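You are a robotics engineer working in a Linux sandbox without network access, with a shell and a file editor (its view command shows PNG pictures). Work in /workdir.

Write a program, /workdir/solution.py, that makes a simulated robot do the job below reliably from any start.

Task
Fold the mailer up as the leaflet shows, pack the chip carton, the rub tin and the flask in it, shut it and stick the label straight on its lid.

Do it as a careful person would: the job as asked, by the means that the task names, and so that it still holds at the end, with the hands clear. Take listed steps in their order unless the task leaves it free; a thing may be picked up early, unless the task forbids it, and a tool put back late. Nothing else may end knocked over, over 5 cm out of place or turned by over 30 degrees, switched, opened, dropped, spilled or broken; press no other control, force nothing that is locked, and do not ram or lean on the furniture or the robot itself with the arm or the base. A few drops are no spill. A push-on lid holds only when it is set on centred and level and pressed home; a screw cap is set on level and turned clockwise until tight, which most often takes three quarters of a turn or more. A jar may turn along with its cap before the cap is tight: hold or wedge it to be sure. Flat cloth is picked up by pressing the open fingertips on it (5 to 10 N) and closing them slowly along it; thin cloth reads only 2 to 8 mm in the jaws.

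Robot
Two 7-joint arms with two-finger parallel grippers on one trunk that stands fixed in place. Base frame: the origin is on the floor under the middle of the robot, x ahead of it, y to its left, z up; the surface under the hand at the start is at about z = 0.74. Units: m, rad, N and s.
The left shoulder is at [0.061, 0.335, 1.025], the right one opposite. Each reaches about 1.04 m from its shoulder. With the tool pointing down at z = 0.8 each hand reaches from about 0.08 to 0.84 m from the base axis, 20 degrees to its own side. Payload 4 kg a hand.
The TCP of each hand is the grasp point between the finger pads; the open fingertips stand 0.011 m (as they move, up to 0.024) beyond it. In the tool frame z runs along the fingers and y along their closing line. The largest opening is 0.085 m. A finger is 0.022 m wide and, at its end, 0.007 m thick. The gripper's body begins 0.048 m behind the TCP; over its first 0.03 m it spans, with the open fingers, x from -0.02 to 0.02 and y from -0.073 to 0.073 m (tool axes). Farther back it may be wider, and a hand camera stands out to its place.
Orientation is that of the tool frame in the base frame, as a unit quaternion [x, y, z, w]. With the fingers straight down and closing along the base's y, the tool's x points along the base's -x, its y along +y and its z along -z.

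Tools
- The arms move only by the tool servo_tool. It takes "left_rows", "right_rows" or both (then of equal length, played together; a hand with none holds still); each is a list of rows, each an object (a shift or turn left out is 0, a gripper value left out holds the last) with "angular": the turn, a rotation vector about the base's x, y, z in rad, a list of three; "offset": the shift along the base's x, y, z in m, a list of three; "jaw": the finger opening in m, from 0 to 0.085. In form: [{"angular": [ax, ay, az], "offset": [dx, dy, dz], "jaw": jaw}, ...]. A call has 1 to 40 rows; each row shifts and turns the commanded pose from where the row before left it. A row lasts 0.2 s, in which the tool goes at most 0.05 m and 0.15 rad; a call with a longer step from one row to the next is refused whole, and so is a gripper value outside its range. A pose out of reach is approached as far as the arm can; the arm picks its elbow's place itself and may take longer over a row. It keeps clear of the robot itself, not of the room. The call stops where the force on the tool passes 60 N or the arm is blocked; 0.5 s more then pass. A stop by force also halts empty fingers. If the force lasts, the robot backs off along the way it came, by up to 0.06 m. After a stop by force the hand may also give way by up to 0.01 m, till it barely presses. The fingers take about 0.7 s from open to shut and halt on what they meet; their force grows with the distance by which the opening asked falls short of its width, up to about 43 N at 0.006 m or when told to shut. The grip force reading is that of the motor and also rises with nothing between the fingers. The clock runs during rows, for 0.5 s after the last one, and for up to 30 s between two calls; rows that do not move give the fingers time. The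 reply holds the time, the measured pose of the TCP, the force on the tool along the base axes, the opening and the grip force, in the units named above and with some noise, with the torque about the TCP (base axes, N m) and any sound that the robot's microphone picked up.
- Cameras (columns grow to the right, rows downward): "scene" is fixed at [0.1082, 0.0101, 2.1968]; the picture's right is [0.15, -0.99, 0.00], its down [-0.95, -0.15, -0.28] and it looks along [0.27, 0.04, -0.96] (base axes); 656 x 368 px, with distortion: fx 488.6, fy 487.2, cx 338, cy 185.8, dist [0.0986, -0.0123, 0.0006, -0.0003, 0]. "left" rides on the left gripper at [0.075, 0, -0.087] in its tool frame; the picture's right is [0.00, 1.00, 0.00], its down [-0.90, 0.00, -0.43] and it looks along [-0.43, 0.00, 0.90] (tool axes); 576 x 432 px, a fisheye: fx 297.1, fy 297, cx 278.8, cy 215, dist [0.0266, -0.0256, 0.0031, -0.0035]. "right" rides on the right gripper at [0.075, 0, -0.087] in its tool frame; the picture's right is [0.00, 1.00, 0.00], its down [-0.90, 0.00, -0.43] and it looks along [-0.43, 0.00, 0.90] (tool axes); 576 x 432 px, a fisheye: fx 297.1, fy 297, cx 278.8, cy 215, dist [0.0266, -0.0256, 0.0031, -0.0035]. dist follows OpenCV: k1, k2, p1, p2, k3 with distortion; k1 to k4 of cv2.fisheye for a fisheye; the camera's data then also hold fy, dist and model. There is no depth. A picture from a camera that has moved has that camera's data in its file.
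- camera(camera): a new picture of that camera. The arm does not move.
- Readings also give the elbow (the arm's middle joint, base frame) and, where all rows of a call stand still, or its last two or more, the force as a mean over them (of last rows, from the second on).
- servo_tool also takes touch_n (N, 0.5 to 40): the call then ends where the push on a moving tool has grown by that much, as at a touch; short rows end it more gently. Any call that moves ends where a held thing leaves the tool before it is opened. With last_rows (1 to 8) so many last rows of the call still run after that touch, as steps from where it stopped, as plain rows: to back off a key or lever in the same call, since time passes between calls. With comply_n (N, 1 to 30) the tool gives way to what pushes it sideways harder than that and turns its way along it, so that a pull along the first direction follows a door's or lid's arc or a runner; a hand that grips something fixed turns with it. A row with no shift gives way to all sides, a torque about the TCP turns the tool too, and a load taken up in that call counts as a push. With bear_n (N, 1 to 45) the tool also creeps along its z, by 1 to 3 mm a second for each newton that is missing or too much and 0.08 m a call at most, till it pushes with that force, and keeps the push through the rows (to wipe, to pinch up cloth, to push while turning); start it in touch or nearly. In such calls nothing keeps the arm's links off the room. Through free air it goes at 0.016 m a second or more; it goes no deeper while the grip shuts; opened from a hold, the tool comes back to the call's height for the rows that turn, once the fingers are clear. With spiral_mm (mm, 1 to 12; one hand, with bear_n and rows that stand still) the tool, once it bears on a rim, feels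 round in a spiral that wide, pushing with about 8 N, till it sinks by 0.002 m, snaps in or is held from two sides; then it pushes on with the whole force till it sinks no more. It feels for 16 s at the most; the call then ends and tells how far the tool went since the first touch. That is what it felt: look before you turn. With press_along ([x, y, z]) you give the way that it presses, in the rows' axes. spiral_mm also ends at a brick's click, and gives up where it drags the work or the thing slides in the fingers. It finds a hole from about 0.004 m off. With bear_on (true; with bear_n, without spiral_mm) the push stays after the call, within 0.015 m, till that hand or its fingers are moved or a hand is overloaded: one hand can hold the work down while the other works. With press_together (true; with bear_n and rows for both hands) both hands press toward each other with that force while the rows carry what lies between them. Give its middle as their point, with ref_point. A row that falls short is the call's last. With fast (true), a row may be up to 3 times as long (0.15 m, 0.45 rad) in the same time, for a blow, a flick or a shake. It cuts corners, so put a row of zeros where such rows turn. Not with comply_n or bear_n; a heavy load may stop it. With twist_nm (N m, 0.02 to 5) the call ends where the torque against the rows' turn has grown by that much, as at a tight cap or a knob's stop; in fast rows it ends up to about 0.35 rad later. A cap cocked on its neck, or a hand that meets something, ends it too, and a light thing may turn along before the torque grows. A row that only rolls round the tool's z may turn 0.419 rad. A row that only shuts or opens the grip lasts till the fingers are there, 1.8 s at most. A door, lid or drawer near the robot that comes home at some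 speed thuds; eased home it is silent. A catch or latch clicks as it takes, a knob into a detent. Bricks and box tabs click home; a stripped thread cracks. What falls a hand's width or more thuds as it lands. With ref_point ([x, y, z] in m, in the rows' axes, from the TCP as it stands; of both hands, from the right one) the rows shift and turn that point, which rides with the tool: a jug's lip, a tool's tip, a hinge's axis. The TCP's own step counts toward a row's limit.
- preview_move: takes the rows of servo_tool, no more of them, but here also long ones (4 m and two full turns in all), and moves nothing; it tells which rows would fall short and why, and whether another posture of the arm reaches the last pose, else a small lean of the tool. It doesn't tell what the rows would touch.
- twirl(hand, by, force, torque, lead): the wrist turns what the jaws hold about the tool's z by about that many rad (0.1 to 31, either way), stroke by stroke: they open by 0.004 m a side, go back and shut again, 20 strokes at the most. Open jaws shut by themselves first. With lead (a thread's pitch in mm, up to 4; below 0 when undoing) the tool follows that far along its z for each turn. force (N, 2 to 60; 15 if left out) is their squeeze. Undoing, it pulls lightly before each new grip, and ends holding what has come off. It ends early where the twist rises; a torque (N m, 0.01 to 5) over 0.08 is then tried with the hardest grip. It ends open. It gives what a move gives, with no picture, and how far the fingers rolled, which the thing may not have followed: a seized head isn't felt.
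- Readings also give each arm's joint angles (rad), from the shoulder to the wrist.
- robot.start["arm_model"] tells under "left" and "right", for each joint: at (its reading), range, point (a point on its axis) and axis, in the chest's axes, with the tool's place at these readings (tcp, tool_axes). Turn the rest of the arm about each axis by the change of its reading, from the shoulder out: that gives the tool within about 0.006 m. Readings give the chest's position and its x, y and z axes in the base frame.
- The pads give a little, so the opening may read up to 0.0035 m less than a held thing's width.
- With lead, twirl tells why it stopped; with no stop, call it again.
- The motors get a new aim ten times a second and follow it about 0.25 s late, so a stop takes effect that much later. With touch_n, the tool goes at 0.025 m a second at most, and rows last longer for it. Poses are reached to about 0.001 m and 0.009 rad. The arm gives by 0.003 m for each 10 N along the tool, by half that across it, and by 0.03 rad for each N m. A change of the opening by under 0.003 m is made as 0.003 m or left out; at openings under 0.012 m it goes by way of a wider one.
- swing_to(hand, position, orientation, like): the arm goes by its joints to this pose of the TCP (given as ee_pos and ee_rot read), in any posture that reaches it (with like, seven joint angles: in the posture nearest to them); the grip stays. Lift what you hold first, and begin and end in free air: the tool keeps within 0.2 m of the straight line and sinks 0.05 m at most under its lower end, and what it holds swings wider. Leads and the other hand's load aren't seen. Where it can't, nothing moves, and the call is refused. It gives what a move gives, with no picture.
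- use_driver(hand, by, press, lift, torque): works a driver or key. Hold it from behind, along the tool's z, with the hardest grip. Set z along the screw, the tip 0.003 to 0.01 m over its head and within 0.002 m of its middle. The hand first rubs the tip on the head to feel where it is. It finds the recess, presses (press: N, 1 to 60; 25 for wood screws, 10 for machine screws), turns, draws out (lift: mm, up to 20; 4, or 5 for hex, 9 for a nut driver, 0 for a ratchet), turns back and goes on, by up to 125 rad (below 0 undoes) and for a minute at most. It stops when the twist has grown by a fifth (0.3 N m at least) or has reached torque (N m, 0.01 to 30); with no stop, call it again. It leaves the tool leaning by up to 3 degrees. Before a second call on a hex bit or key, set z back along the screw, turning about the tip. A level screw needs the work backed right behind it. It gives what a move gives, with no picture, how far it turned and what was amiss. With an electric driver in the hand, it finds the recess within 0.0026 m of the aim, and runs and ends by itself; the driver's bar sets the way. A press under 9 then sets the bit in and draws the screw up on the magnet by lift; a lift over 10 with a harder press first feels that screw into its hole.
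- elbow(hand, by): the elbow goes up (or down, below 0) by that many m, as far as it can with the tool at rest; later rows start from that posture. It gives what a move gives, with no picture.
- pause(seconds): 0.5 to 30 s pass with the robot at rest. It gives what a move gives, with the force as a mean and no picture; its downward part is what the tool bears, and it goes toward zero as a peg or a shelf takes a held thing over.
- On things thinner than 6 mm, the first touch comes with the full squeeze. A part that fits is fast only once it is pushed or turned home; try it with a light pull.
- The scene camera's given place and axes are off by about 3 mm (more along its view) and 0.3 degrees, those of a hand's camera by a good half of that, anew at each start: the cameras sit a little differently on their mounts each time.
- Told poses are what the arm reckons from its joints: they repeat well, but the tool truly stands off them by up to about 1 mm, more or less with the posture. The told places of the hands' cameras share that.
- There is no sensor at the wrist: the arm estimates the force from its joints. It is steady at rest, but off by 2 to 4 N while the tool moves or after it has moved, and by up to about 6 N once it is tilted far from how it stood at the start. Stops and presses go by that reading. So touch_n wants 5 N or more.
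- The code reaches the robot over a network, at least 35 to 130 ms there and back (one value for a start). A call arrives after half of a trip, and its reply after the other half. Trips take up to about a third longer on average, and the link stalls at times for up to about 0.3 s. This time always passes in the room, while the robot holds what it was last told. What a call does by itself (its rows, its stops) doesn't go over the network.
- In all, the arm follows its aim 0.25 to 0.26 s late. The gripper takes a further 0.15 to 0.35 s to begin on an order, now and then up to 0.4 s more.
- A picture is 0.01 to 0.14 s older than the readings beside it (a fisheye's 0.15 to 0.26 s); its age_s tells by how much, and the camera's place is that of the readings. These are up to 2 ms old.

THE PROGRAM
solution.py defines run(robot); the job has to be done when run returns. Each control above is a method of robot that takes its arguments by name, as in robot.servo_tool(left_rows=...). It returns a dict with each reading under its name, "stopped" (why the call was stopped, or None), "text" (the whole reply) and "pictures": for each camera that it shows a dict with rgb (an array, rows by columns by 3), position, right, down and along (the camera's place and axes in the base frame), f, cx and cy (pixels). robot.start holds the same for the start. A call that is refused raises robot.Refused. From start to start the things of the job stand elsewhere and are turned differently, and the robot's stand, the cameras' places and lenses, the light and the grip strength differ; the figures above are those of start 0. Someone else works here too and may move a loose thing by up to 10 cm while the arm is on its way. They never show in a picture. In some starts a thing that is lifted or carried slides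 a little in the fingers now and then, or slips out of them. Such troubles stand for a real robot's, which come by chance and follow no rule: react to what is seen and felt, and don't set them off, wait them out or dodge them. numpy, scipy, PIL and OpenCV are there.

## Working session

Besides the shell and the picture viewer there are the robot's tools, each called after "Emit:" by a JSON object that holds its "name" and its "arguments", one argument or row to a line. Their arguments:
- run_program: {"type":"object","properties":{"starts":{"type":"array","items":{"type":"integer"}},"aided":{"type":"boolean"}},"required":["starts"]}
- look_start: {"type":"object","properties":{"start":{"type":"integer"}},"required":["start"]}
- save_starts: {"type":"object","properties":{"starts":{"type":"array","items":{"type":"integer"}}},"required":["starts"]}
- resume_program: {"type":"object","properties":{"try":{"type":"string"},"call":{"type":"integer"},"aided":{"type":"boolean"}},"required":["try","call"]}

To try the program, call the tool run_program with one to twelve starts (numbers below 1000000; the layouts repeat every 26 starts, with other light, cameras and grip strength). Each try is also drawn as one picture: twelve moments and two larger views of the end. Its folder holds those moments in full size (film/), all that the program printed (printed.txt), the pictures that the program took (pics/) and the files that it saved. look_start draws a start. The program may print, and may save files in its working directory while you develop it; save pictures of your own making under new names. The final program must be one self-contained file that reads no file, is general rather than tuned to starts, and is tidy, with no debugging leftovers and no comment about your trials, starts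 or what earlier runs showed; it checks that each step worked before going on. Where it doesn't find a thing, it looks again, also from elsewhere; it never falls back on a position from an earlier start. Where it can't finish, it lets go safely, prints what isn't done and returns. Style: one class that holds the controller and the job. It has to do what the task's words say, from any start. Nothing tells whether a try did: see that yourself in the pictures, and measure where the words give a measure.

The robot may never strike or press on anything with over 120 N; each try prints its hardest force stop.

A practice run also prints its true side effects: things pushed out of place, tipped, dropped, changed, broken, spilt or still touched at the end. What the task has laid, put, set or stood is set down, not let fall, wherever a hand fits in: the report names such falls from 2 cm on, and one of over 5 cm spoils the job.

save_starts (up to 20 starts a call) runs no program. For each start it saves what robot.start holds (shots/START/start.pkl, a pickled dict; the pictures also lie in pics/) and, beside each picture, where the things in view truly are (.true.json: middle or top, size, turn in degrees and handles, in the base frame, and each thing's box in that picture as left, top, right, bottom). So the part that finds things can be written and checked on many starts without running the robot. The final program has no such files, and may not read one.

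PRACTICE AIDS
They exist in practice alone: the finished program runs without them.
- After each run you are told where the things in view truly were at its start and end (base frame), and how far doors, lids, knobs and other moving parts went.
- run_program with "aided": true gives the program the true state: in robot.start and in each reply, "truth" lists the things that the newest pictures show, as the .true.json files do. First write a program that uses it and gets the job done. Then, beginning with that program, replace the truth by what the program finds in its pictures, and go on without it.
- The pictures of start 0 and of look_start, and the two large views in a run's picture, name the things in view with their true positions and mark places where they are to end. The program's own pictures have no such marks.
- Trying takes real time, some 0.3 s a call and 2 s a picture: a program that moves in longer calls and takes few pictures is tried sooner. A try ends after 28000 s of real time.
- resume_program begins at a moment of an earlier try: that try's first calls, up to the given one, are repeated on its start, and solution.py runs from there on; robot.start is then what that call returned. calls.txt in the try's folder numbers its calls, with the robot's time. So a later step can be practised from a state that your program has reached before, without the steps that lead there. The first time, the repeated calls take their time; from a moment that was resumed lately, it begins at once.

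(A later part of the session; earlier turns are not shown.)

Emit:
{"name": "run_program", "arguments": {
  "starts": [52,28,32,34,35,36,37,40,41,43,44,45],
  "aided": true
}}

```text
start 52: the program ran to its end; ended at 1287 s after 582 calls; force stops 0; side effects: none; picture: runs/068_start52/film.png
truly, at the start (base frame, m): mailer middle [0.407, 0.144, 0.741], turned -91.0 degrees; chip carton middle [0.7, 0.331, 0.748], turned 56.0 degrees; mailer inside top [0.411, 0.144, 0.743], turned -91.0 degrees; rub tin middle [0.433, 0.472, 0.748], turned -138.0 degrees; flask middle [0.625, 0.474, 0.748], turned 126.0 degrees; label middle [0.418, -0.3, 0.815], turned -84.0 degrees; mailer left inner wall middle [0.409, 0.355, 0.741], turned to 0.0 degrees (shut 90.0, open 0.0); mailer left wall top middle [0.409, 0.317, 0.741], turned to 0.0 degrees (shut 90.0, open 0.0); mailer left outer wall middle [0.409, 0.278, 0.741], turned to -0.0 degrees (shut 90.0, open 0.0); mailer left back ear middle [0.502, 0.265, 0.741], turned to 0.0 degrees (shut 90.0, open 0.0); mailer right outer wall middle [0.406, 0.01, 0.741], turned to -0.0 degrees (shut 90.0, open 0.0); mailer right wall top middle [0.406, -0.029, 0.741], turned to 0.0 degrees (shut 90.0, open 0.0); mailer right front ear middle [0.313, 0.024, 0.741], turned to -0.0 degrees (shut 90.0, open 0.0); mailer right inner wall middle [0.406, -0.067, 0.741], turned to 0.0 degrees (shut 90.0, open 0.0); mailer left lid wing middle [0.596, 0.256, 0.741], turned to 0.0 degrees (shut 90.0, open 0.0); mailer right back ear middle [0.5, 0.022, 0.741], turned to 0.0 degrees (shut 90.0, open 0.0)
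truly, at the end (base frame, m): mailer middle [0.534, 0.101, 0.741], turned -90.0 degrees; label middle [0.535, 0.075, 0.812], turned -90.0 degrees; label feeder middle [0.453, -0.296, 0.777], turned -84.0 degrees; mailer right wall top middle [0.534, 0.006, 0.813], turned to 80.4 degrees (shut 90.0, open 0.0); mailer left wall top middle [0.535, 0.197, 0.813], turned to 89.5 degrees (shut 90.0, open 0.0); mailer right outer wall middle [0.534, 0.003, 0.777], turned to 89.7 degrees (shut 90.0, open 0.0); mailer left outer wall middle [0.535, 0.2, 0.777], turned to 89.6 degrees (shut 90.0, open 0.0); mailer right inner wall middle [0.534, 0.01, 0.779], turned to 98.9 degrees (shut 90.0, open 0.0); mailer left inner wall middle [0.535, 0.193, 0.778], turned to 89.9 degrees (shut 90.0, open 0.0); mailer right lid wing middle [0.536, 0.019, 0.784], turned to 100.4 degrees (shut 90.0, open 0.0); mailer lid middle [0.535, 0.101, 0.81], turned to 91.5 degrees (shut 90.0, open 0.0); mailer front wall middle [0.475, 0.102, 0.777], turned to 89.4 degrees (shut 90.0, open 0.0); mailer tuck flap middle [0.478, 0.102, 0.776], turned to 88.1 degrees (shut 90.0, open 0.0); mailer back wall middle [0.593, 0.101, 0.777], turned to 90.8 degrees (shut 90.0, open 0.0); leaflet middle [0.892, -0.039, 0.873], turned -84.0 degrees
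truly, parts that move: mailer left inner wall turns from 90 (shut) to 0 (open) degrees: 0 at the start, 0 to 129.1 on the way, 89.9 at the end; mailer left wall top turns from 90 (shut) to 0 (open) degrees: 0 at the start, -0.8 to 91.7 on the way, 89.5 at the end; mailer left outer wall turns from 90 (shut) to 0 (open) degrees: -0 at the start, -0 to 90.4 on the way, 89.6 at the end; mailer left back ear turns from 90 (shut) to 0 (open) degrees: 0 at the start, -67.4 to 147.3 on the way, 89.5 at the end; mailer right outer wall turns from 90 (shut) to 0 (open) degrees: -0 at the start, -2.9 to 90.3 on the way, 89.7 at the end; mailer right wall top turns from 90 (shut) to 0 (open) degrees: 0 at the start, -0.9 to 99.3 on the way, 80.4 at the end; mailer right front ear turns from 90 (shut) to 0 (open) degrees: -0 at the start, -70 to 153.6 on the way, 89.5 at the end; mailer right inner wall turns from 90 (shut) to 0 (open) degrees: 0 at the start, 0 to 112.4 on the way, 98.9 at the end
Trying to pack the flask: stopped in row 18 (left hand): the held thing left the tool; the commanded pose is now the measured one

start 28: the program ran to its end; ended at 1108 s after 505 calls; force stops 0; side effects: none; picture: runs/068_start28/film.png
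truly, at the start (base frame, m): mailer middle [0.511, -0.009, 0.741], turned -83.0 degrees; chip carton middle [0.718, 0.249, 0.748], turned -122.0 degrees; mailer inside top [0.515, -0.009, 0.743], turned -83.0 degrees; rub tin middle [0.476, 0.434, 0.748], turned -77.0 degrees; flask middle [0.698, 0.363, 0.748], turned 19.0 degrees; label middle [0.493, -0.425, 0.815], turned -92.0 degrees; mailer left inner wall middle [0.485, 0.2, 0.741], turned to 0.0 degrees (shut 90.0, open 0.0); mailer left wall top middle [0.489, 0.162, 0.741], turned to 0.0 degrees (shut 90.0, open 0.0); mailer left outer wall middle [0.494, 0.124, 0.741], turned to -0.0 degrees (shut 90.0, open 0.0); mailer right front ear middle [0.434, -0.141, 0.741], turned to -0.0 degrees (shut 90.0, open 0.0); mailer left back ear middle [0.588, 0.123, 0.741], turned to 0.0 degrees (shut 90.0, open 0.0); mailer front wall middle [0.418, -0.021, 0.741], turned to 0.0 degrees (shut 90.0, open 0.0); mailer left front ear middle [0.404, 0.1, 0.741], turned to -0.0 degrees (shut 90.0, open 0.0); mailer right outer wall middle [0.528, -0.142, 0.741], turned to -0.0 degrees (shut 90.0, open 0.0); mailer right wall top middle [0.533, -0.18, 0.741], turned to 0.0 degrees (shut 90.0, open 0.0); mailer right inner wall middle [0.538, -0.218, 0.741], turned to 0.0 degrees (shut 90.0, open 0.0)
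truly, at the end (base frame, m): mailer middle [0.535, 0.099, 0.741], turned -90.0 degrees; label middle [0.536, 0.073, 0.812], turned -90.0 degrees; mailer right wall top middle [0.534, 0.004, 0.813], turned to 79.5 degrees (shut 90.0, open 0.0); mailer left wall top middle [0.536, 0.194, 0.813], turned to 80.5 degrees (shut 90.0, open 0.0); mailer right outer wall middle [0.534, 0.0, 0.777], turned to 89.7 degrees (shut 90.0, open 0.0); mailer left outer wall middle [0.536, 0.197, 0.777], turned to 89.7 degrees (shut 90.0, open 0.0); mailer right inner wall middle [0.535, 0.007, 0.779], turned to 99.9 degrees (shut 90.0, open 0.0); mailer left inner wall middle [0.536, 0.19, 0.779], turned to 98.8 degrees (shut 90.0, open 0.0); mailer right lid wing middle [0.536, 0.016, 0.784], turned to 100.2 degrees (shut 90.0, open 0.0); label feeder middle [0.528, -0.426, 0.777], turned -92.0 degrees; mailer lid middle [0.536, 0.099, 0.81], turned to 91.5 degrees (shut 90.0, open 0.0); mailer front wall middle [0.476, 0.099, 0.777], turned to 89.4 degrees (shut 90.0, open 0.0); mailer tuck flap middle [0.479, 0.099, 0.776], turned to 88.1 degrees (shut 90.0, open 0.0); mailer back wall middle [0.594, 0.098, 0.777], turned to 90.8 degrees (shut 90.0, open 0.0)
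truly, parts that move: mailer left inner wall turns from 90 (shut) to 0 (open) degrees: 0 at the start, 0 to 103.8 on the way, 98.8 at the end; mailer left wall top turns from 90 (shut) to 0 (open) degrees: 0 at the start, 0 to 90.3 on the way, 80.5 at the end; mailer left outer wall turns from 90 (shut) to 0 (open) degrees: -0 at the start, -0.1 to 90.3 on the way, 89.7 at the end; mailer right front ear turns from 90 (shut) to 0 (open) degrees: -0 at the start, -66.6 to 153.2 on the way, 89.5 at the end; mailer left back ear turns from 90 (shut) to 0 (open) degrees: 0 at the start, -67.2 to 146.6 on the way, 89.5 at the end; mailer front wall turns from 90 (shut) to 0 (open) degrees: 0 at the start, -1.4 to 159.8 on the way, 89.4 at the end; mailer left front ear turns from 90 (shut) to 0 (open) degrees: -0 at the start, -66.6 to 148.8 on the way, 89.5 at the end; mailer right outer wall turns from 90 (shut) to 0 (open) degrees: -0 at the start, -0.1 to 90.4 on the way, 89.7 at the end

start 32: the program ran to its end; ended at 1149 s after 506 calls; force stops 0; side effects: none; picture: runs/068_start32/film.png
truly, at the start (base frame, m): mailer middle [0.455, 0.067, 0.741], turned -79.0 degrees; chip carton middle [0.503, 0.451, 0.748], turned 164.0 degrees; mailer inside top [0.459, 0.067, 0.743], turned -79.0 degrees; rub tin middle [0.376, 0.437, 0.748], turned 38.0 degrees; flask middle [0.566, 0.342, 0.748], turned -32.0 degrees; label middle [0.492, -0.365, 0.815], turned -103.0 degrees; mailer right front ear middle [0.387, -0.071, 0.741], turned to -0.0 degrees (shut 90.0, open 0.0); mailer front wall middle [0.362, 0.048, 0.741], turned to 0.0 degrees (shut 90.0, open 0.0); mailer right outer wall middle [0.481, -0.065, 0.741], turned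 to -0.0 degrees (shut 90.0, open 0.0); mailer right wall top middle [0.489, -0.103, 0.741], turned to 0.0 degrees (shut 90.0, open 0.0); mailer left inner wall middle [0.413, 0.274, 0.741], turned to 0.0 degrees (shut 90.0, open 0.0); mailer left lid wing middle [0.616, 0.215, 0.741], turned to 0.0 degrees (shut 90.0, open 0.0); mailer right inner wall middle [0.496, -0.14, 0.741], turned to 0.0 degrees (shut 90.0, open 0.0); mailer left back ear middle [0.522, 0.204, 0.741], turned to 0.0 degrees (shut 90.0, open 0.0); mailer left wall top middle [0.421, 0.236, 0.741], turned to 0.0 degrees (shut 90.0, open 0.0); mailer right back ear middle [0.57, -0.034, 0.741], turned to 0.0 degrees (shut 90.0, open 0.0)
truly, at the end (base frame, m): label middle [0.536, 0.075, 0.812], turned -91.0 degrees; mailer right wall top middle [0.535, 0.005, 0.813], turned to 81.6 degrees (shut 90.0, open 0.0); mailer left wall top middle [0.536, 0.196, 0.813], turned to 80.3 degrees (shut 90.0, open 0.0); label feeder middle [0.526, -0.373, 0.777], turned -103.0 degrees; mailer right outer wall middle [0.535, 0.002, 0.777], turned to 89.7 degrees (shut 90.0, open 0.0); mailer left outer wall middle [0.536, 0.199, 0.777], turned to 89.7 degrees (shut 90.0, open 0.0); mailer right inner wall middle [0.535, 0.009, 0.779], turned to 97.8 degrees (shut 90.0, open 0.0); mailer left inner wall middle [0.536, 0.192, 0.779], turned to 99.1 degrees (shut 90.0, open 0.0); mailer right lid wing middle [0.537, 0.018, 0.784], turned to 100.3 degrees (shut 90.0, open 0.0); mailer lid middle [0.536, 0.101, 0.81], turned to 91.5 degrees (shut 90.0, open 0.0); mailer front wall middle [0.476, 0.101, 0.777], turned to 89.4 degrees (shut 90.0, open 0.0); mailer tuck flap middle [0.479, 0.101, 0.776], turned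 to 88.1 degrees (shut 90.0, open 0.0); mailer back wall middle [0.594, 0.1, 0.777], turned to 90.8 degrees (shut 90.0, open 0.0)
truly, parts that move: mailer right front ear turns from 90 (shut) to 0 (open) degrees: -0 at the start, -68.8 to 155.2 on the way, 89.5 at the end; mailer front wall turns from 90 (shut) to 0 (open) degrees: 0 at the start, 0 to 160.4 on the way, 89.4 at the end; mailer right outer wall turns from 90 (shut) to 0 (open) degrees: -0 at the start, -0.9 to 90.3 on the way, 89.7 at the end; mailer right wall top turns from 90 (shut) to 0 (open) degrees: 0 at the start, -0.9 to 99.5 on the way, 81.6 at the end; mailer left inner wall turns from 90 (shut) to 0 (open) degrees: 0 at the start, 0 to 111.4 on the way, 99.1 at the end; mailer left lid wing turns from 90 (shut) to 0 (open) degrees: 0 at the start, 0 to 172 on the way, 100.1 at the end; mailer right inner wall turns from 90 (shut) to 0 (open) degrees: 0 at the start, 0 to 100 on the way, 97.8 at the end; mailer left back ear turns from 90 (shut) to 0 (open) degrees: 0 at the start, -67 to 148.5 on the way, 89.5 at the end
solution.py:1832: RuntimeWarning: invalid value encountered in arccos
  P,A=self.measured('left'); q=np.r_[(t['centre']-P)@A*1000,t['tilt']-np.degrees(np.arccos(-A[2,2]))]

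start 34: the program ran to its end; ended at 1129 s after 525 calls; force stops 0; side effects: none; picture: runs/068_start34/film.png
truly, at the start (base frame, m): mailer middle [0.512, 0.032, 0.741], turned -93.0 degrees; chip carton middle [0.442, 0.451, 0.748], turned -140.0 degrees; mailer inside top [0.516, 0.032, 0.743], turned -93.0 degrees; rub tin middle [0.571, 0.509, 0.748], turned 16.0 degrees; flask middle [0.676, 0.237, 0.748], turned 16.0 degrees; label middle [0.459, -0.294, 0.815], turned -82.0 degrees; mailer left inner wall middle [0.523, 0.243, 0.741], turned to 0.0 degrees (shut 90.0, open 0.0); mailer right front ear middle [0.413, -0.085, 0.741], turned to -0.0 degrees (shut 90.0, open 0.0); mailer front wall middle [0.418, 0.037, 0.741], turned to 0.0 degrees (shut 90.0, open 0.0); mailer left wall top middle [0.521, 0.204, 0.741], turned to 0.0 degrees (shut 90.0, open 0.0); mailer right outer wall middle [0.505, -0.102, 0.741], turned to -0.0 degrees (shut 90.0, open 0.0); mailer left outer wall middle [0.519, 0.166, 0.741], turned to -0.0 degrees (shut 90.0, open 0.0); mailer right wall top middle [0.503, -0.141, 0.741], turned to 0.0 degrees (shut 90.0, open 0.0); mailer right inner wall middle [0.501, -0.179, 0.741], turned to 0.0 degrees (shut 90.0, open 0.0); mailer left front ear middle [0.425, 0.158, 0.741], turned to -0.0 degrees (shut 90.0, open 0.0); mailer left back ear middle [0.611, 0.148, 0.741], turned to 0.0 degrees (shut 90.0, open 0.0)
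truly, at the end (base frame, m): mailer middle [0.535, 0.1, 0.741], turned -91.0 degrees; label middle [0.535, 0.075, 0.812], turned -91.0 degrees; label feeder middle [0.494, -0.289, 0.777], turned -82.0 degrees; mailer right wall top middle [0.534, 0.005, 0.813], turned to 82.2 degrees (shut 90.0, open 0.0); mailer left wall top middle [0.536, 0.195, 0.813], turned to 79.9 degrees (shut 90.0, open 0.0); mailer right outer wall middle [0.534, 0.001, 0.777], turned to 89.7 degrees (shut 90.0, open 0.0); mailer left outer wall middle [0.536, 0.198, 0.777], turned to 89.7 degrees (shut 90.0, open 0.0); mailer right inner wall middle [0.535, 0.008, 0.778], turned to 97.2 degrees (shut 90.0, open 0.0); mailer left inner wall middle [0.536, 0.191, 0.779], turned to 99.4 degrees (shut 90.0, open 0.0); mailer right lid wing middle [0.536, 0.018, 0.784], turned to 100.2 degrees (shut 90.0, open 0.0); mailer left lid wing middle [0.538, 0.182, 0.784], turned to 100.2 degrees (shut 90.0, open 0.0); mailer lid middle [0.536, 0.1, 0.81], turned to 91.5 degrees (shut 90.0, open 0.0); mailer front wall middle [0.476, 0.1, 0.777], turned to 89.4 degrees (shut 90.0, open 0.0); mailer tuck flap middle [0.479, 0.1, 0.776], turned to 88.2 degrees (shut 90.0, open 0.0); mailer back wall middle [0.594, 0.099, 0.777], turned to 90.8 degrees (shut 90.0, open 0.0)
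truly, parts that move: mailer left inner wall turns from 90 (shut) to 0 (open) degrees: 0 at the start, 0 to 112 on the way, 99.4 at the end; mailer right front ear turns from 90 (shut) to 0 (open) degrees: -0 at the start, -67.7 to 153.4 on the way, 89.5 at the end; mailer front wall turns from 90 (shut) to 0 (open) degrees: 0 at the start, 0 to 160.4 on the way, 89.4 at the end; mailer left wall top turns from 90 (shut) to 0 (open) degrees: 0 at the start, -0.8 to 89.7 on the way, 79.9 at the end; mailer right outer wall turns from 90 (shut) to 0 (open) degrees: -0 at the start, -0 to 90.4 on the way, 89.7 at the end; mailer left outer wall turns from 90 (shut) to 0 (open) degrees: -0 at the start, -0.1 to 90.3 on the way, 89.7 at the end; mailer right wall top turns from 90 (shut) to 0 (open) degrees: 0 at the start, -0.9 to 83.7 on the way, 82.2 at the end; mailer right inner wall turns from 90 (shut) to 0 (open) degrees: 0 at the start, 0 to 137.9 on the way, 97.2 at the end

start 35: the program ran to its end; ended at 1213 s after 543 calls; force stops 0; side effects: none; picture: runs/068_start35/film.png
truly, at the start (base frame, m): mailer middle [0.371, 0.014, 0.741], turned -92.0 degrees; chip carton middle [0.377, 0.425, 0.748], turned -9.0 degrees; mailer inside top [0.375, 0.014, 0.743], turned -92.0 degrees; rub tin middle [0.531, 0.402, 0.748], turned 166.0 degrees; flask middle [0.634, 0.226, 0.748], turned -114.0 degrees; label middle [0.373, -0.331, 0.815], turned -89.0 degrees; mailer right lid wing middle [0.555, -0.105, 0.741], turned to 0.0 degrees (shut 90.0, open 0.0); mailer right back ear middle [0.461, -0.11, 0.741], turned to 0.0 degrees (shut 90.0, open 0.0); mailer lid middle [0.558, 0.008, 0.741], turned to -0.0 degrees (shut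 90.0, open 0.0); mailer back wall middle [0.466, 0.011, 0.741], turned to -0.0 degrees (shut 90.0, open 0.0); mailer right outer wall middle [0.367, -0.12, 0.741], turned to -0.0 degrees (shut 90.0, open 0.0); mailer right wall top middle [0.366, -0.159, 0.741], turned to 0.0 degrees (shut 90.0, open 0.0); mailer tuck flap middle [0.648, 0.006, 0.741], turned to -0.0 degrees (shut 90.0, open 0.0); mailer right inner wall middle [0.365, -0.197, 0.741], turned to 0.0 degrees (shut 90.0, open 0.0); label feeder middle [0.408, -0.33, 0.777], turned -89.0 degrees; mailer left inner wall middle [0.377, 0.225, 0.741], turned to 0.0 degrees (shut 90.0, open 0.0)
truly, at the end (base frame, m): mailer middle [0.54, 0.101, 0.741], turned -91.0 degrees; label middle [0.542, 0.077, 0.812], turned -90.0 degrees; label feeder middle [0.408, -0.33, 0.777], turned -89.0 degrees; mailer left wall top middle [0.541, 0.196, 0.813], turned to 81.0 degrees (shut 90.0, open 0.0); mailer right wall top middle [0.539, 0.006, 0.813], turned to 87.7 degrees (shut 90.0, open 0.0); mailer left outer wall middle [0.541, 0.2, 0.777], turned to 89.7 degrees (shut 90.0, open 0.0); mailer right outer wall middle [0.539, 0.003, 0.777], turned to 89.6 degrees (shut 90.0, open 0.0); mailer left inner wall middle [0.541, 0.193, 0.779], turned to 98.4 degrees (shut 90.0, open 0.0); mailer right inner wall middle [0.539, 0.01, 0.778], turned to 91.8 degrees (shut 90.0, open 0.0); mailer left lid wing middle [0.542, 0.184, 0.784], turned to 100.2 degrees (shut 90.0, open 0.0); mailer right lid wing middle [0.54, 0.019, 0.784], turned to 100.2 degrees (shut 90.0, open 0.0); mailer lid middle [0.54, 0.101, 0.81], turned to 91.5 degrees (shut 90.0, open 0.0); mailer front wall middle [0.48, 0.102, 0.777], turned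 to 89.4 degrees (shut 90.0, open 0.0); mailer tuck flap middle [0.483, 0.102, 0.776], turned to 88.1 degrees (shut 90.0, open 0.0); mailer back wall middle [0.598, 0.101, 0.777], turned to 90.8 degrees (shut 90.0, open 0.0)
truly, parts that move: mailer right lid wing turns from 90 (shut) to 0 (open) degrees: 0 at the start, 0 to 172 on the way, 100.2 at the end; mailer right back ear turns from 90 (shut) to 0 (open) degrees: 0 at the start, -67.9 to 149.2 on the way, 89.5 at the end; mailer lid turns from 90 (shut) to 0 (open) degrees: -0 at the start, -0 to 91.5 on the way, 91.5 at the end; mailer back wall turns from 90 (shut) to 0 (open) degrees: -0 at the start, -0.2 to 160 on the way, 90.8 at the end; mailer right outer wall turns from 90 (shut) to 0 (open) degrees: -0 at the start, -0.8 to 90.3 on the way, 89.6 at the end; mailer right wall top turns from 90 (shut) to 0 (open) degrees: 0 at the start, -0.9 to 98.4 on the way, 87.7 at the end; mailer tuck flap turns from 90 (shut) to 0 (open) degrees: -0 at the start, -0.4 to 114.4 on the way, 88.1 at the end; mailer right inner wall turns from 90 (shut) to 0 (open) degrees: 0 at the start, -0.2 to 110.7 on the way, 91.8 at the end

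start 36: the program ran to its end; ended at 1132 s after 517 calls; force stops 0; side effects: none; picture: runs/068_start36/film.png
truly, at the start (base frame, m): mailer middle [0.454, 0.074, 0.741], turned -116.0 degrees; chip carton middle [0.509, 0.464, 0.748], turned 92.0 degrees; mailer inside top [0.458, 0.073, 0.743], turned -116.0 degrees; rub tin middle [0.403, 0.466, 0.748], turned 129.0 degrees; flask middle [0.606, 0.438, 0.748], turned -115.0 degrees; label middle [0.504, -0.267, 0.815], turned -84.0 degrees; mailer right front ear middle [0.317, 0.007, 0.741], turned to -0.0 degrees (shut 90.0, open 0.0); mailer right outer wall middle [0.395, -0.046, 0.741], turned to -0.0 degrees (shut 90.0, open 0.0); mailer front wall middle [0.37, 0.116, 0.741], turned to 0.0 degrees (shut 90.0, open 0.0); mailer right wall top middle [0.378, -0.081, 0.741], turned to 0.0 degrees (shut 90.0, open 0.0); mailer right inner wall middle [0.361, -0.115, 0.741], turned to 0.0 degrees (shut 90.0, open 0.0); mailer right back ear middle [0.484, -0.076, 0.741], turned to 0.0 degrees (shut 90.0, open 0.0); mailer left inner wall middle [0.548, 0.264, 0.741], turned to 0.0 degrees (shut 90.0, open 0.0); mailer back wall middle [0.539, 0.032, 0.741], turned to -0.0 degrees (shut 90.0, open 0.0); mailer left front ear middle [0.425, 0.224, 0.741], turned to -0.0 degrees (shut 90.0, open 0.0); mailer left wall top middle [0.531, 0.229, 0.741], turned to 0.0 degrees (shut 90.0, open 0.0)
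truly, at the end (base frame, m): mailer middle [0.54, 0.105, 0.741], turned -90.0 degrees; label middle [0.542, 0.079, 0.812], turned -91.0 degrees; label feeder middle [0.539, -0.263, 0.777], turned -84.0 degrees; mailer left wall top middle [0.54, 0.2, 0.813], turned to 80.1 degrees (shut 90.0, open 0.0); mailer right wall top middle [0.539, 0.009, 0.813], turned to 81.2 degrees (shut 90.0, open 0.0); mailer left outer wall middle [0.54, 0.203, 0.777], turned to 89.7 degrees (shut 90.0, open 0.0); mailer right outer wall middle [0.539, 0.006, 0.777], turned to 89.7 degrees (shut 90.0, open 0.0); mailer left inner wall middle [0.54, 0.196, 0.779], turned to 99.3 degrees (shut 90.0, open 0.0); mailer right inner wall middle [0.539, 0.013, 0.779], turned to 98.1 degrees (shut 90.0, open 0.0); mailer right lid wing middle [0.541, 0.022, 0.784], turned to 100.2 degrees (shut 90.0, open 0.0); mailer lid middle [0.54, 0.105, 0.81], turned to 91.5 degrees (shut 90.0, open 0.0); mailer front wall middle [0.48, 0.105, 0.777], turned to 89.4 degrees (shut 90.0, open 0.0); mailer tuck flap middle [0.483, 0.105, 0.776], turned to 88.1 degrees (shut 90.0, open 0.0); mailer back wall middle [0.598, 0.104, 0.777], turned to 90.8 degrees (shut 90.0, open 0.0); leaflet middle [0.888, 0.03, 0.873], turned -94.0 degrees
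truly, parts that move: mailer right front ear turns from 90 (shut) to 0 (open) degrees: -0 at the start, -68.8 to 152.8 on the way, 89.5 at the end; mailer right outer wall turns from 90 (shut) to 0 (open) degrees: -0 at the start, -1 to 90.3 on the way, 89.7 at the end; mailer front wall turns from 90 (shut) to 0 (open) degrees: 0 at the start, 0 to 160.2 on the way, 89.4 at the end; mailer right wall top turns from 90 (shut) to 0 (open) degrees: 0 at the start, -0.9 to 98.3 on the way, 81.2 at the end; mailer right inner wall turns from 90 (shut) to 0 (open) degrees: 0 at the start, 0 to 110.9 on the way, 98.1 at the end; mailer right back ear turns from 90 (shut) to 0 (open) degrees: 0 at the start, -69.1 to 149.7 on the way, 89.5 at the end; mailer left inner wall turns from 90 (shut) to 0 (open) degrees: 0 at the start, 0 to 110.9 on the way, 99.3 at the end; mailer back wall turns from 90 (shut) to 0 (open) degrees: -0 at the start, -0 to 160.3 on the way, 90.8 at the end
solution.py:1832: RuntimeWarning: invalid value encountered in arccos
  P,A=self.measured('left'); q=np.r_[(t['centre']-P)@A*1000,t['tilt']-np.degrees(np.arccos(-A[2,2]))]

start 37: the program ran to its end; ended at 1157 s after 556 calls; force stops 0; side effects: none; picture: runs/068_start37/film.png
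truly, at the start (base frame, m): mailer middle [0.462, 0.023, 0.741], turned -74.0 degrees; chip carton middle [0.461, 0.544, 0.748], turned 4.0 degrees; mailer inside top [0.466, 0.024, 0.743], turned -74.0 degrees; rub tin middle [0.331, 0.313, 0.748], turned -78.0 degrees; flask middle [0.625, 0.29, 0.748], turned 23.0 degrees; label middle [0.526, -0.292, 0.815], turned -117.0 degrees; mailer right outer wall middle [0.499, -0.106, 0.741], turned to -0.0 degrees (shut 90.0, open 0.0); mailer right back ear middle [0.585, -0.068, 0.741], turned to 0.0 degrees (shut 90.0, open 0.0); mailer right wall top middle [0.51, -0.143, 0.741], turned to 0.0 degrees (shut 90.0, open 0.0); mailer right inner wall middle [0.52, -0.18, 0.741], turned to 0.0 degrees (shut 90.0, open 0.0); mailer right front ear middle [0.406, -0.119, 0.741], turned to -0.0 degrees (shut 90.0, open 0.0); mailer back wall middle [0.553, 0.049, 0.741], turned to -0.0 degrees (shut 90.0, open 0.0); mailer right lid wing middle [0.674, -0.035, 0.741], turned to 0.0 degrees (shut 90.0, open 0.0); label feeder middle [0.557, -0.308, 0.777], turned -117.0 degrees; mailer front wall middle [0.372, -0.003, 0.741], turned to 0.0 degrees (shut 90.0, open 0.0); mailer lid middle [0.643, 0.075, 0.741], turned to -0.0 degrees (shut 90.0, open 0.0)
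truly, at the end (base frame, m): label middle [0.544, 0.074, 0.812], turned -90.0 degrees; label feeder middle [0.557, -0.308, 0.777], turned -117.0 degrees; mailer right wall top middle [0.54, 0.005, 0.813], turned to 82.2 degrees (shut 90.0, open 0.0); mailer left wall top middle [0.543, 0.195, 0.813], turned to 80.5 degrees (shut 90.0, open 0.0); mailer right outer wall middle [0.54, 0.001, 0.777], turned to 89.7 degrees (shut 90.0, open 0.0); mailer left outer wall middle [0.543, 0.198, 0.777], turned to 89.7 degrees (shut 90.0, open 0.0); mailer right inner wall middle [0.541, 0.009, 0.778], turned to 97.2 degrees (shut 90.0, open 0.0); mailer left inner wall middle [0.543, 0.191, 0.779], turned to 98.8 degrees (shut 90.0, open 0.0); mailer right lid wing middle [0.542, 0.018, 0.784], turned to 100.2 degrees (shut 90.0, open 0.0); mailer left lid wing middle [0.544, 0.182, 0.784], turned to 99.8 degrees (shut 90.0, open 0.0); mailer lid middle [0.542, 0.1, 0.81], turned to 91.5 degrees (shut 90.0, open 0.0); mailer front wall middle [0.482, 0.101, 0.777], turned to 89.4 degrees (shut 90.0, open 0.0); mailer tuck flap middle [0.485, 0.101, 0.776], turned to 88.1 degrees (shut 90.0, open 0.0); mailer back wall middle [0.6, 0.099, 0.777], turned to 90.8 degrees (shut 90.0, open 0.0); leaflet middle [0.879, 0.008, 0.873], turned -93.0 degrees
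truly, parts that move: mailer right outer wall turns from 90 (shut) to 0 (open) degrees: -0 at the start, -0.5 to 90.4 on the way, 89.7 at the end; mailer right back ear turns from 90 (shut) to 0 (open) degrees: 0 at the start, -67.2 to 150.5 on the way, 89.5 at the end; mailer right wall top turns from 90 (shut) to 0 (open) degrees: 0 at the start, -0.9 to 83.9 on the way, 82.2 at the end; mailer right inner wall turns from 90 (shut) to 0 (open) degrees: 0 at the start, 0 to 135.7 on the way, 97.2 at the end; mailer right front ear turns from 90 (shut) to 0 (open) degrees: -0 at the start, -66.2 to 153 on the way, 89.5 at the end; mailer back wall turns from 90 (shut) to 0 (open) degrees: -0 at the start, -0 to 158.8 on the way, 90.8 at the end; mailer right lid wing turns from 90 (shut) to 0 (open) degrees: 0 at the start, 0 to 172 on the way, 100.2 at the end; mailer front wall turns from 90 (shut) to 0 (open) degrees: 0 at the start, 0 to 159.8 on the way, 89.4 at the end
solution.py:1832: RuntimeWarning: invalid value encountered in arccos
  P,A=self.measured('left'); q=np.r_[(t['centre']-P)@A*1000,t['tilt']-np.degrees(np.arccos(-A[2,2]))]
Trying to pack the chip carton: stopped in row 18 (left hand): the held thing left the tool; the commanded pose is now the measured one

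start 40: the program ran to its end; ended at 1285 s after 604 calls; force stops 0; side effects: none; picture: runs/068_start40/film.png
truly, at the start (base frame, m): mailer middle [0.505, 0.007, 0.741], turned -101.0 degrees; chip carton middle [0.51, 0.434, 0.748], turned -110.0 degrees; mailer inside top [0.508, 0.007, 0.743], turned -101.0 degrees; rub tin middle [0.697, 0.426, 0.748], turned -172.0 degrees; flask middle [0.671, 0.29, 0.748], turned -45.0 degrees; label middle [0.66, -0.255, 0.815], turned -75.0 degrees; mailer left inner wall middle [0.543, 0.215, 0.741], turned to 0.0 degrees (shut 90.0, open 0.0); mailer front wall middle [0.412, 0.025, 0.741], turned to 0.0 degrees (shut 90.0, open 0.0); mailer right front ear middle [0.391, -0.095, 0.741], turned to -0.0 degrees (shut 90.0, open 0.0); mailer left wall top middle [0.536, 0.177, 0.741], turned to 0.0 degrees (shut 90.0, open 0.0); mailer right outer wall middle [0.48, -0.124, 0.741], turned to -0.0 degrees (shut 90.0, open 0.0); mailer left outer wall middle [0.529, 0.139, 0.741], turned to -0.0 degrees (shut 90.0, open 0.0); mailer right wall top middle [0.473, -0.163, 0.741], turned to 0.0 degrees (shut 90.0, open 0.0); mailer left front ear middle [0.435, 0.144, 0.741], turned to -0.0 degrees (shut 90.0, open 0.0); mailer right inner wall middle [0.466, -0.2, 0.741], turned to 0.0 degrees (shut 90.0, open 0.0); mailer left back ear middle [0.618, 0.11, 0.741], turned to 0.0 degrees (shut 90.0, open 0.0)
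truly, at the end (base frame, m): label middle [0.541, 0.103, 0.812], turned -92.0 degrees; mailer right wall top middle [0.537, 0.034, 0.813], turned to 81.0 degrees (shut 90.0, open 0.0); mailer left wall top middle [0.542, 0.224, 0.813], turned to 80.6 degrees (shut 90.0, open 0.0); mailer right outer wall middle [0.537, 0.031, 0.777], turned to 89.7 degrees (shut 90.0, open 0.0); label feeder middle [0.694, -0.246, 0.777], turned -75.0 degrees; mailer left outer wall middle [0.542, 0.228, 0.777], turned to 89.7 degrees (shut 90.0, open 0.0); mailer right inner wall middle [0.537, 0.038, 0.779], turned to 98.3 degrees (shut 90.0, open 0.0); mailer left inner wall middle [0.542, 0.221, 0.779], turned to 98.7 degrees (shut 90.0, open 0.0); mailer right lid wing middle [0.539, 0.047, 0.784], turned to 100.2 degrees (shut 90.0, open 0.0); mailer lid middle [0.54, 0.129, 0.81], turned to 91.5 degrees (shut 90.0, open 0.0); mailer front wall middle [0.48, 0.131, 0.777], turned to 89.4 degrees (shut 90.0, open 0.0); mailer tuck flap middle [0.483, 0.131, 0.776], turned to 88.1 degrees (shut 90.0, open 0.0); mailer back wall middle [0.598, 0.128, 0.777], turned to 90.8 degrees (shut 90.0, open 0.0)
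truly, parts that move: mailer left inner wall turns from 90 (shut) to 0 (open) degrees: 0 at the start, 0 to 109 on the way, 98.7 at the end; mailer front wall turns from 90 (shut) to 0 (open) degrees: 0 at the start, 0 to 158.9 on the way, 89.4 at the end; mailer right front ear turns from 90 (shut) to 0 (open) degrees: -0 at the start, -65.2 to 151.5 on the way, 89.5 at the end; mailer left wall top turns from 90 (shut) to 0 (open) degrees: 0 at the start, -0.7 to 92.4 on the way, 80.6 at the end; mailer right outer wall turns from 90 (shut) to 0 (open) degrees: -0 at the start, -1.4 to 90.4 on the way, 89.7 at the end; mailer left outer wall turns from 90 (shut) to 0 (open) degrees: -0 at the start, -0 to 90.4 on the way, 89.7 at the end; mailer right wall top turns from 90 (shut) to 0 (open) degrees: 0 at the start, -0.9 to 99.8 on the way, 81 at the end; mailer left front ear turns from 90 (shut) to 0 (open) degrees: -0 at the start, -65.2 to 152.6 on the way, 89.5 at the end

start 41: the program ran to its end; ended at 1363 s after 747 calls; force stops 0; side effects: none; picture: runs/068_start41/film.png
truly, at the start (base frame, m): mailer middle [0.635, 0.078, 0.741], turned 91.0 degrees; chip carton middle [0.542, 0.399, 0.748], turned 175.0 degrees; mailer inside top [0.631, 0.078, 0.743], turned 91.0 degrees; rub tin middle [0.461, 0.301, 0.748], turned 111.0 degrees; flask middle [0.789, 0.343, 0.748], turned -11.0 degrees; label middle [0.475, -0.415, 0.815], turned -75.0 degrees; mailer left back ear middle [0.544, -0.044, 0.741], turned to 0.0 degrees (shut 90.0, open 0.0); mailer left wall top middle [0.637, -0.095, 0.741], turned to 0.0 degrees (shut 90.0, open 0.0); mailer left inner wall middle [0.638, -0.133, 0.741], turned to 0.0 degrees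 (shut 90.0, open 0.0); mailer left lid wing middle [0.449, -0.037, 0.741], turned to 0.0 degrees (shut 90.0, open 0.0); mailer left outer wall middle [0.637, -0.056, 0.741], turned to -0.0 degrees (shut 90.0, open 0.0); mailer right lid wing middle [0.447, 0.19, 0.741], turned to 0.0 degrees (shut 90.0, open 0.0); mailer right back ear middle [0.541, 0.198, 0.741], turned to 0.0 degrees (shut 90.0, open 0.0); mailer back wall middle [0.541, 0.077, 0.741], turned to -0.0 degrees (shut 90.0, open 0.0); mailer lid middle [0.448, 0.076, 0.741], turned to -0.0 degrees (shut 90.0, open 0.0); mailer left front ear middle [0.73, -0.042, 0.741], turned to -0.0 degrees (shut 90.0, open 0.0)
truly, at the end (base frame, m): mailer middle [0.458, 0.086, 0.741], turned -85.0 degrees; chip carton middle [0.542, 0.399, 0.748], turned 175.0 degrees; mailer inside top [0.462, 0.086, 0.743], turned -85.0 degrees; rub tin middle [0.431, 0.322, 0.748], turned 113.0 degrees; flask middle [0.789, 0.343, 0.748], turned -11.0 degrees; label middle [0.475, -0.415, 0.815], turned -75.0 degrees; mailer left wall top middle [0.449, 0.181, 0.813], turned to 79.7 degrees (shut 90.0, open 0.0); mailer left front ear middle [0.416, 0.178, 0.776], turned to 89.5 degrees (shut 90.0, open 0.0); mailer left inner wall middle [0.45, 0.177, 0.779], turned to 99.6 degrees (shut 90.0, open 0.0); mailer left outer wall middle [0.449, 0.184, 0.777], turned to 89.7 degrees (shut 90.0, open 0.0); mailer front wall middle [0.399, 0.08, 0.777], turned to 88.4 degrees (shut 90.0, open 0.0); mailer left lid wing middle [0.509, 0.205, 0.87], turned to 0.5 degrees (shut 90.0, open 0.0); mailer left back ear middle [0.483, 0.184, 0.776], turned to 89.5 degrees (shut 90.0, open 0.0); mailer lid middle [0.519, 0.092, 0.87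], turned to 0.2 degrees (shut 90.0, open 0.0); mailer back wall middle [0.518, 0.091, 0.777], turned to 88.9 degrees (shut 90.0, open 0.0); mailer tuck flap middle [0.521, 0.092, 0.959], turned to 0.0 degrees (shut 90.0, open 0.0)
truly, parts that move: mailer left back ear turns from 90 (shut) to 0 (open) degrees: 0 at the start, -67.3 to 148.9 on the way, 89.5 at the end; mailer left wall top turns from 90 (shut) to 0 (open) degrees: 0 at the start, 0 to 92.6 on the way, 79.7 at the end; mailer left inner wall turns from 90 (shut) to 0 (open) degrees: 0 at the start, 0 to 111.2 on the way, 99.6 at the end; mailer left lid wing turns from 90 (shut) to 0 (open) degrees: 0 at the start, 0 to 1.4 on the way, 0.5 at the end; mailer left outer wall turns from 90 (shut) to 0 (open) degrees: -0 at the start, -0 to 90.4 on the way, 89.7 at the end; mailer right lid wing turns from 90 (shut) to 0 (open) degrees: 0 at the start, 0 to 0.1 on the way, 0 at the end; mailer right back ear turns from 90 (shut) to 0 (open) degrees: 0 at the start, -67.3 to 150 on the way, 86.9 at the end; mailer back wall turns from 90 (shut) to 0 (open) degrees: -0 at the start, -0 to 159.6 on the way, 88.9 at the end
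Stopped: the mailer doesn't look as it should. Not done: close the right side, pack the goods, shut the lid, stick the label on.

start 43: the program ran to its end; ended at 1180 s after 523 calls; force stops 0; side effects: none; picture: runs/068_start43/film.png
truly, at the start (base frame, m): mailer middle [0.435, 0.03, 0.741], turned -86.0 degrees; chip carton middle [0.531, 0.374, 0.748], turned 33.0 degrees; mailer inside top [0.439, 0.03, 0.743], turned -86.0 degrees; rub tin middle [0.609, 0.511, 0.748], turned 135.0 degrees; flask middle [0.697, 0.334, 0.748], turned 78.0 degrees; label middle [0.462, -0.363, 0.815], turned -58.0 degrees; mailer left inner wall middle [0.418, 0.24, 0.741], turned to 0.0 degrees (shut 90.0, open 0.0); mailer right front ear middle [0.351, -0.099, 0.741], turned to -0.0 degrees (shut 90.0, open 0.0); mailer front wall middle [0.341, 0.022, 0.741], turned to -0.0 degrees (shut 90.0, open 0.0); mailer right outer wall middle [0.445, -0.104, 0.741], turned to -0.0 degrees (shut 90.0, open 0.0); mailer left wall top middle [0.421, 0.202, 0.741], turned to 0.0 degrees (shut 90.0, open 0.0); mailer left back ear middle [0.518, 0.158, 0.741], turned to 0.0 degrees (shut 90.0, open 0.0); mailer left lid wing middle [0.613, 0.157, 0.741], turned to 0.0 degrees (shut 90.0, open 0.0); mailer right wall top middle [0.448, -0.143, 0.741], turned to 0.0 degrees (shut 90.0, open 0.0); mailer right inner wall middle [0.451, -0.181, 0.741], turned to 0.0 degrees (shut 90.0, open 0.0); mailer left outer wall middle [0.424, 0.163, 0.741], turned to -0.0 degrees (shut 90.0, open 0.0)
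truly, at the end (base frame, m): label middle [0.534, 0.071, 0.812], turned -90.0 degrees; label feeder middle [0.492, -0.344, 0.777], turned -58.0 degrees; mailer right wall top middle [0.533, 0.002, 0.813], turned to 80.9 degrees (shut 90.0, open 0.0); mailer left wall top middle [0.533, 0.193, 0.813], turned to 81.6 degrees (shut 90.0, open 0.0); mailer right outer wall middle [0.533, -0.001, 0.777], turned to 89.7 degrees (shut 90.0, open 0.0); mailer left outer wall middle [0.533, 0.196, 0.777], turned to 89.7 degrees (shut 90.0, open 0.0); mailer right inner wall middle [0.533, 0.006, 0.779], turned to 98.5 degrees (shut 90.0, open 0.0); mailer left inner wall middle [0.533, 0.189, 0.779], turned to 97.8 degrees (shut 90.0, open 0.0); mailer right lid wing middle [0.535, 0.015, 0.784], turned to 100.1 degrees (shut 90.0, open 0.0); mailer left lid wing middle [0.535, 0.18, 0.784], turned to 99.1 degrees (shut 90.0, open 0.0); mailer lid middle [0.534, 0.098, 0.81], turned to 91.5 degrees (shut 90.0, open 0.0); mailer front wall middle [0.474, 0.097, 0.777], turned to 89.4 degrees (shut 90.0, open 0.0); mailer tuck flap middle [0.477, 0.097, 0.776], turned to 88.1 degrees (shut 90.0, open 0.0); mailer back wall middle [0.592, 0.098, 0.777], turned to 90.8 degrees (shut 90.0, open 0.0)
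truly, parts that move: mailer left inner wall turns from 90 (shut) to 0 (open) degrees: 0 at the start, 0 to 111.1 on the way, 97.8 at the end; mailer right front ear turns from 90 (shut) to 0 (open) degrees: -0 at the start, -64.3 to 153.4 on the way, 89.5 at the end; mailer front wall turns from 90 (shut) to 0 (open) degrees: -0 at the start, -0 to 159.1 on the way, 89.4 at the end; mailer right outer wall turns from 90 (shut) to 0 (open) degrees: -0 at the start, -0.7 to 90.3 on the way, 89.7 at the end; mailer left wall top turns from 90 (shut) to 0 (open) degrees: 0 at the start, 0 to 89.5 on the way, 81.6 at the end; mailer left back ear turns from 90 (shut) to 0 (open) degrees: 0 at the start, -66.6 to 144.8 on the way, 89.5 at the end; mailer left lid wing turns from 90 (shut) to 0 (open) degrees: 0 at the start, 0 to 171.1 on the way, 99.1 at the end; mailer right wall top turns from 90 (shut) to 0 (open) degrees: 0 at the start, -0.9 to 98.4 on the way, 80.9 at the end
solution.py:1832: RuntimeWarning: invalid value encountered in arccos
  P,A=self.measured('left'); q=np.r_[(t['centre']-P)@A*1000,t['tilt']-np.degrees(np.arccos(-A[2,2]))]

start 44: the program ran to its end; ended at 1207 s after 563 calls; force stops 0; side effects: none; picture: runs/068_start44/film.png
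truly, at the start (base frame, m): mailer middle [0.491, -0.014, 0.741], turned -154.0 degrees; chip carton middle [0.57, 0.257, 0.748], turned -34.0 degrees; mailer inside top [0.492, -0.018, 0.743], turned -154.0 degrees; rub tin middle [0.361, 0.38, 0.748], turned 68.0 degrees; flask middle [0.703, 0.245, 0.748], turned 133.0 degrees; label middle [0.439, -0.359, 0.815], turned -82.0 degrees; mailer back wall middle [0.532, -0.099, 0.741], turned to -0.0 degrees (shut 90.0, open 0.0); mailer lid middle [0.573, -0.183, 0.741], turned to -0.0 degrees (shut 90.0, open 0.0); mailer right lid wing middle [0.471, -0.233, 0.741], turned to 0.0 degrees (shut 90.0, open 0.0); mailer right back ear middle [0.423, -0.151, 0.741], turned to 0.0 degrees (shut 90.0, open 0.0); mailer tuck flap middle [0.612, -0.263, 0.741], turned to -0.0 degrees (shut 90.0, open 0.0); mailer left lid wing middle [0.675, -0.133, 0.741], turned to 0.0 degrees (shut 90.0, open 0.0); mailer left back ear middle [0.641, -0.044, 0.741], turned to 0.0 degrees (shut 90.0, open 0.0); label feeder middle [0.473, -0.354, 0.777], turned -82.0 degrees; mailer right outer wall middle [0.37, -0.073, 0.741], turned to -0.0 degrees (shut 90.0, open 0.0); mailer right wall top middle [0.335, -0.09, 0.741], turned to -0.0 degrees (shut 90.0, open 0.0)
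truly, at the end (base frame, m): label middle [0.536, 0.075, 0.812], turned -91.0 degrees; label feeder middle [0.473, -0.354, 0.777], turned -82.0 degrees; mailer left wall top middle [0.537, 0.196, 0.813], turned to 78.5 degrees (shut 90.0, open 0.0); mailer right wall top middle [0.533, 0.005, 0.813], turned to 79.1 degrees (shut 90.0, open 0.0); mailer right outer wall middle [0.533, 0.002, 0.777], turned to 89.7 degrees (shut 90.0, open 0.0); mailer left outer wall middle [0.537, 0.199, 0.777], turned to 89.7 degrees (shut 90.0, open 0.0); mailer left inner wall middle [0.537, 0.192, 0.779], turned to 100.8 degrees (shut 90.0, open 0.0); mailer right inner wall middle [0.533, 0.009, 0.779], turned to 100.2 degrees (shut 90.0, open 0.0); mailer right lid wing middle [0.535, 0.018, 0.784], turned to 100.2 degrees (shut 90.0, open 0.0); mailer lid middle [0.536, 0.101, 0.81], turned to 91.5 degrees (shut 90.0, open 0.0); mailer front wall middle [0.476, 0.102, 0.777], turned to 89.4 degrees (shut 90.0, open 0.0); mailer tuck flap middle [0.479, 0.102, 0.776], turned to 88.1 degrees (shut 90.0, open 0.0); mailer back wall middle [0.594, 0.099, 0.777], turned to 90.8 degrees (shut 90.0, open 0.0); leaflet middle [0.916, -0.038, 0.873], turned -90.0 degrees
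truly, parts that move: mailer back wall turns from 90 (shut) to 0 (open) degrees: -0 at the start, -0 to 160.2 on the way, 90.8 at the end; mailer lid turns from 90 (shut) to 0 (open) degrees: -0 at the start, -0.1 to 91.5 on the way, 91.5 at the end; mailer right lid wing turns from 90 (shut) to 0 (open) degrees: 0 at the start, 0 to 172 on the way, 100.2 at the end; mailer right back ear turns from 90 (shut) to 0 (open) degrees: 0 at the start, -68.1 to 151.2 on the way, 89.5 at the end; mailer tuck flap turns from 90 (shut) to 0 (open) degrees: -0 at the start, -0.6 to 114.4 on the way, 88.1 at the end; mailer left lid wing turns from 90 (shut) to 0 (open) degrees: 0 at the start, 0 to 172 on the way, 100.2 at the end; mailer left back ear turns from 90 (shut) to 0 (open) degrees: 0 at the start, -68.1 to 148.5 on the way, 89.5 at the end; mailer right outer wall turns from 90 (shut) to 0 (open) degrees: -0 at the start, -0.7 to 90.4 on the way, 89.7 at the end

start 45: the program ran to its end; ended at 210 s after 127 calls; force stops 0; side effects: none; picture: runs/068_start45/film.png
truly, at the start (base frame, m): mailer middle [0.505, -0.181, 0.741], turned 64.0 degrees; chip carton middle [0.424, 0.209, 0.748], turned -95.0 degrees; mailer inside top [0.501, -0.179, 0.743], turned 64.0 degrees; rub tin middle [0.333, 0.291, 0.748], turned -93.0 degrees; flask middle [0.526, 0.316, 0.748], turned 84.0 degrees; label middle [0.335, -0.494, 0.815], turned -77.0 degrees; mailer right inner wall middle [0.598, 0.009, 0.741], turned to 0.0 degrees (shut 90.0, open 0.0); mailer back wall middle [0.42, -0.139, 0.741], turned to -0.0 degrees (shut 90.0, open 0.0); mailer right back ear middle [0.475, -0.031, 0.741], turned to 0.0 degrees (shut 90.0, open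 0.0); mailer right lid wing middle [0.387, 0.004, 0.741], turned to 0.0 degrees (shut 90.0, open 0.0); mailer right wall top middle [0.581, -0.025, 0.741], turned to 0.0 degrees (shut 90.0, open 0.0); mailer left back ear middle [0.368, -0.249, 0.741], turned to 0.0 degrees (shut 90.0, open 0.0); mailer lid middle [0.337, -0.098, 0.741], turned to -0.0 degrees (shut 90.0, open 0.0); mailer left outer wall middle [0.446, -0.301, 0.741], turned to -0.0 degrees (shut 90.0, open 0.0); mailer right outer wall middle [0.564, -0.06, 0.741], turned to -0.0 degrees (shut 90.0, open 0.0); mailer left lid wing middle [0.287, -0.2, 0.741], turned to 0.0 degrees (shut 90.0, open 0.0)
truly, at the end (base frame, m): mailer middle [0.46, -0.17, 0.742], turned 21.0 degrees; chip carton middle [0.449, 0.432, 0.748], turned -95.0 degrees; mailer inside top [0.459, -0.166, 0.743], turned 21.0 degrees; rub tin middle [0.353, 0.331, 0.748], turned -91.0 degrees; flask middle [0.526, 0.316, 0.748], turned 84.0 degrees; label middle [0.335, -0.494, 0.815], turned -77.0 degrees; label feeder middle [0.369, -0.486, 0.777], turned -77.0 degrees; mailer back wall middle [0.427, -0.082, 0.742], turned to -0.0 degrees (shut 90.0, open 0.0); mailer lid middle [0.393, 0.005, 0.742], turned to 0.0 degrees (shut 90.0, open 0.0); mailer right lid wing middle [0.5, 0.046, 0.742], turned to 0.1 degrees (shut 90.0, open 0.0); mailer right back ear middle [0.541, -0.04, 0.742], turned to 0.1 degrees (shut 90.0, open 0.0); mailer tuck flap middle [0.362, 0.088, 0.742], turned to 0.0 degrees (shut 90.0, open 0.0); mailer left lid wing middle [0.287, -0.035, 0.742], turned to 0.0 degrees (shut 90.0, open 0.0); mailer left back ear middle [0.314, -0.126, 0.742], turned to 0.0 degrees (shut 90.0, open 0.0); mailer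 right outer wall middle [0.586, -0.122, 0.741], turned to -0.0 degrees (shut 90.0, open 0.0); mailer left front ear middle [0.38, -0.3, 0.742], turned to 0.0 degrees (shut 90.0, open 0.0)
truly, parts that move: mailer right inner wall turns from 90 (shut) to 0 (open) degrees: 0 at the start, 0 to 0 on the way, 0 at the end; mailer back wall turns from 90 (shut) to 0 (open) degrees: -0 at the start, -0 to -0 on the way, -0 at the end; mailer right back ear turns from 90 (shut) to 0 (open) degrees: 0 at the start, 0 to 0.1 on the way, 0.1 at the end; mailer right lid wing turns from 90 (shut) to 0 (open) degrees: 0 at the start, 0 to 0.1 on the way, 0.1 at the end; mailer right wall top turns from 90 (shut) to 0 (open) degrees: 0 at the start, 0 to 0.1 on the way, 0.1 at the end; mailer left back ear turns from 90 (shut) to 0 (open) degrees: 0 at the start, 0 to 0 on the way, 0 at the end; mailer lid turns from 90 (shut) to 0 (open) degrees: -0 at the start, -0 to -0 on the way, 0 at the end; mailer left outer wall turns from 90 (shut) to 0 (open) degrees: -0 at the start, -0 to -0 on the way, 0 at the end
Trying to slide the blank square: the blank lies out of the hands' reach
Trying to slide the blank square: the blank lies out of the hands' reach
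Trying to slide the blank square: the blank lies out of the hands' reach
Trying to slide the blank square: the blank lies out of the hands' reach
Trying to slide the blank square: the blank lies out of the hands' reach
Trying to slide the blank square: the blank lies out of the hands' reach
Trying to slide the blank square: the blank lies out of the hands' reach
Stopped: couldn't slide the blank square. Not done: lay the blank out, raise the front and back walls, close the left side, close the right side, pack the goods, shut the lid, stick the label on.
```

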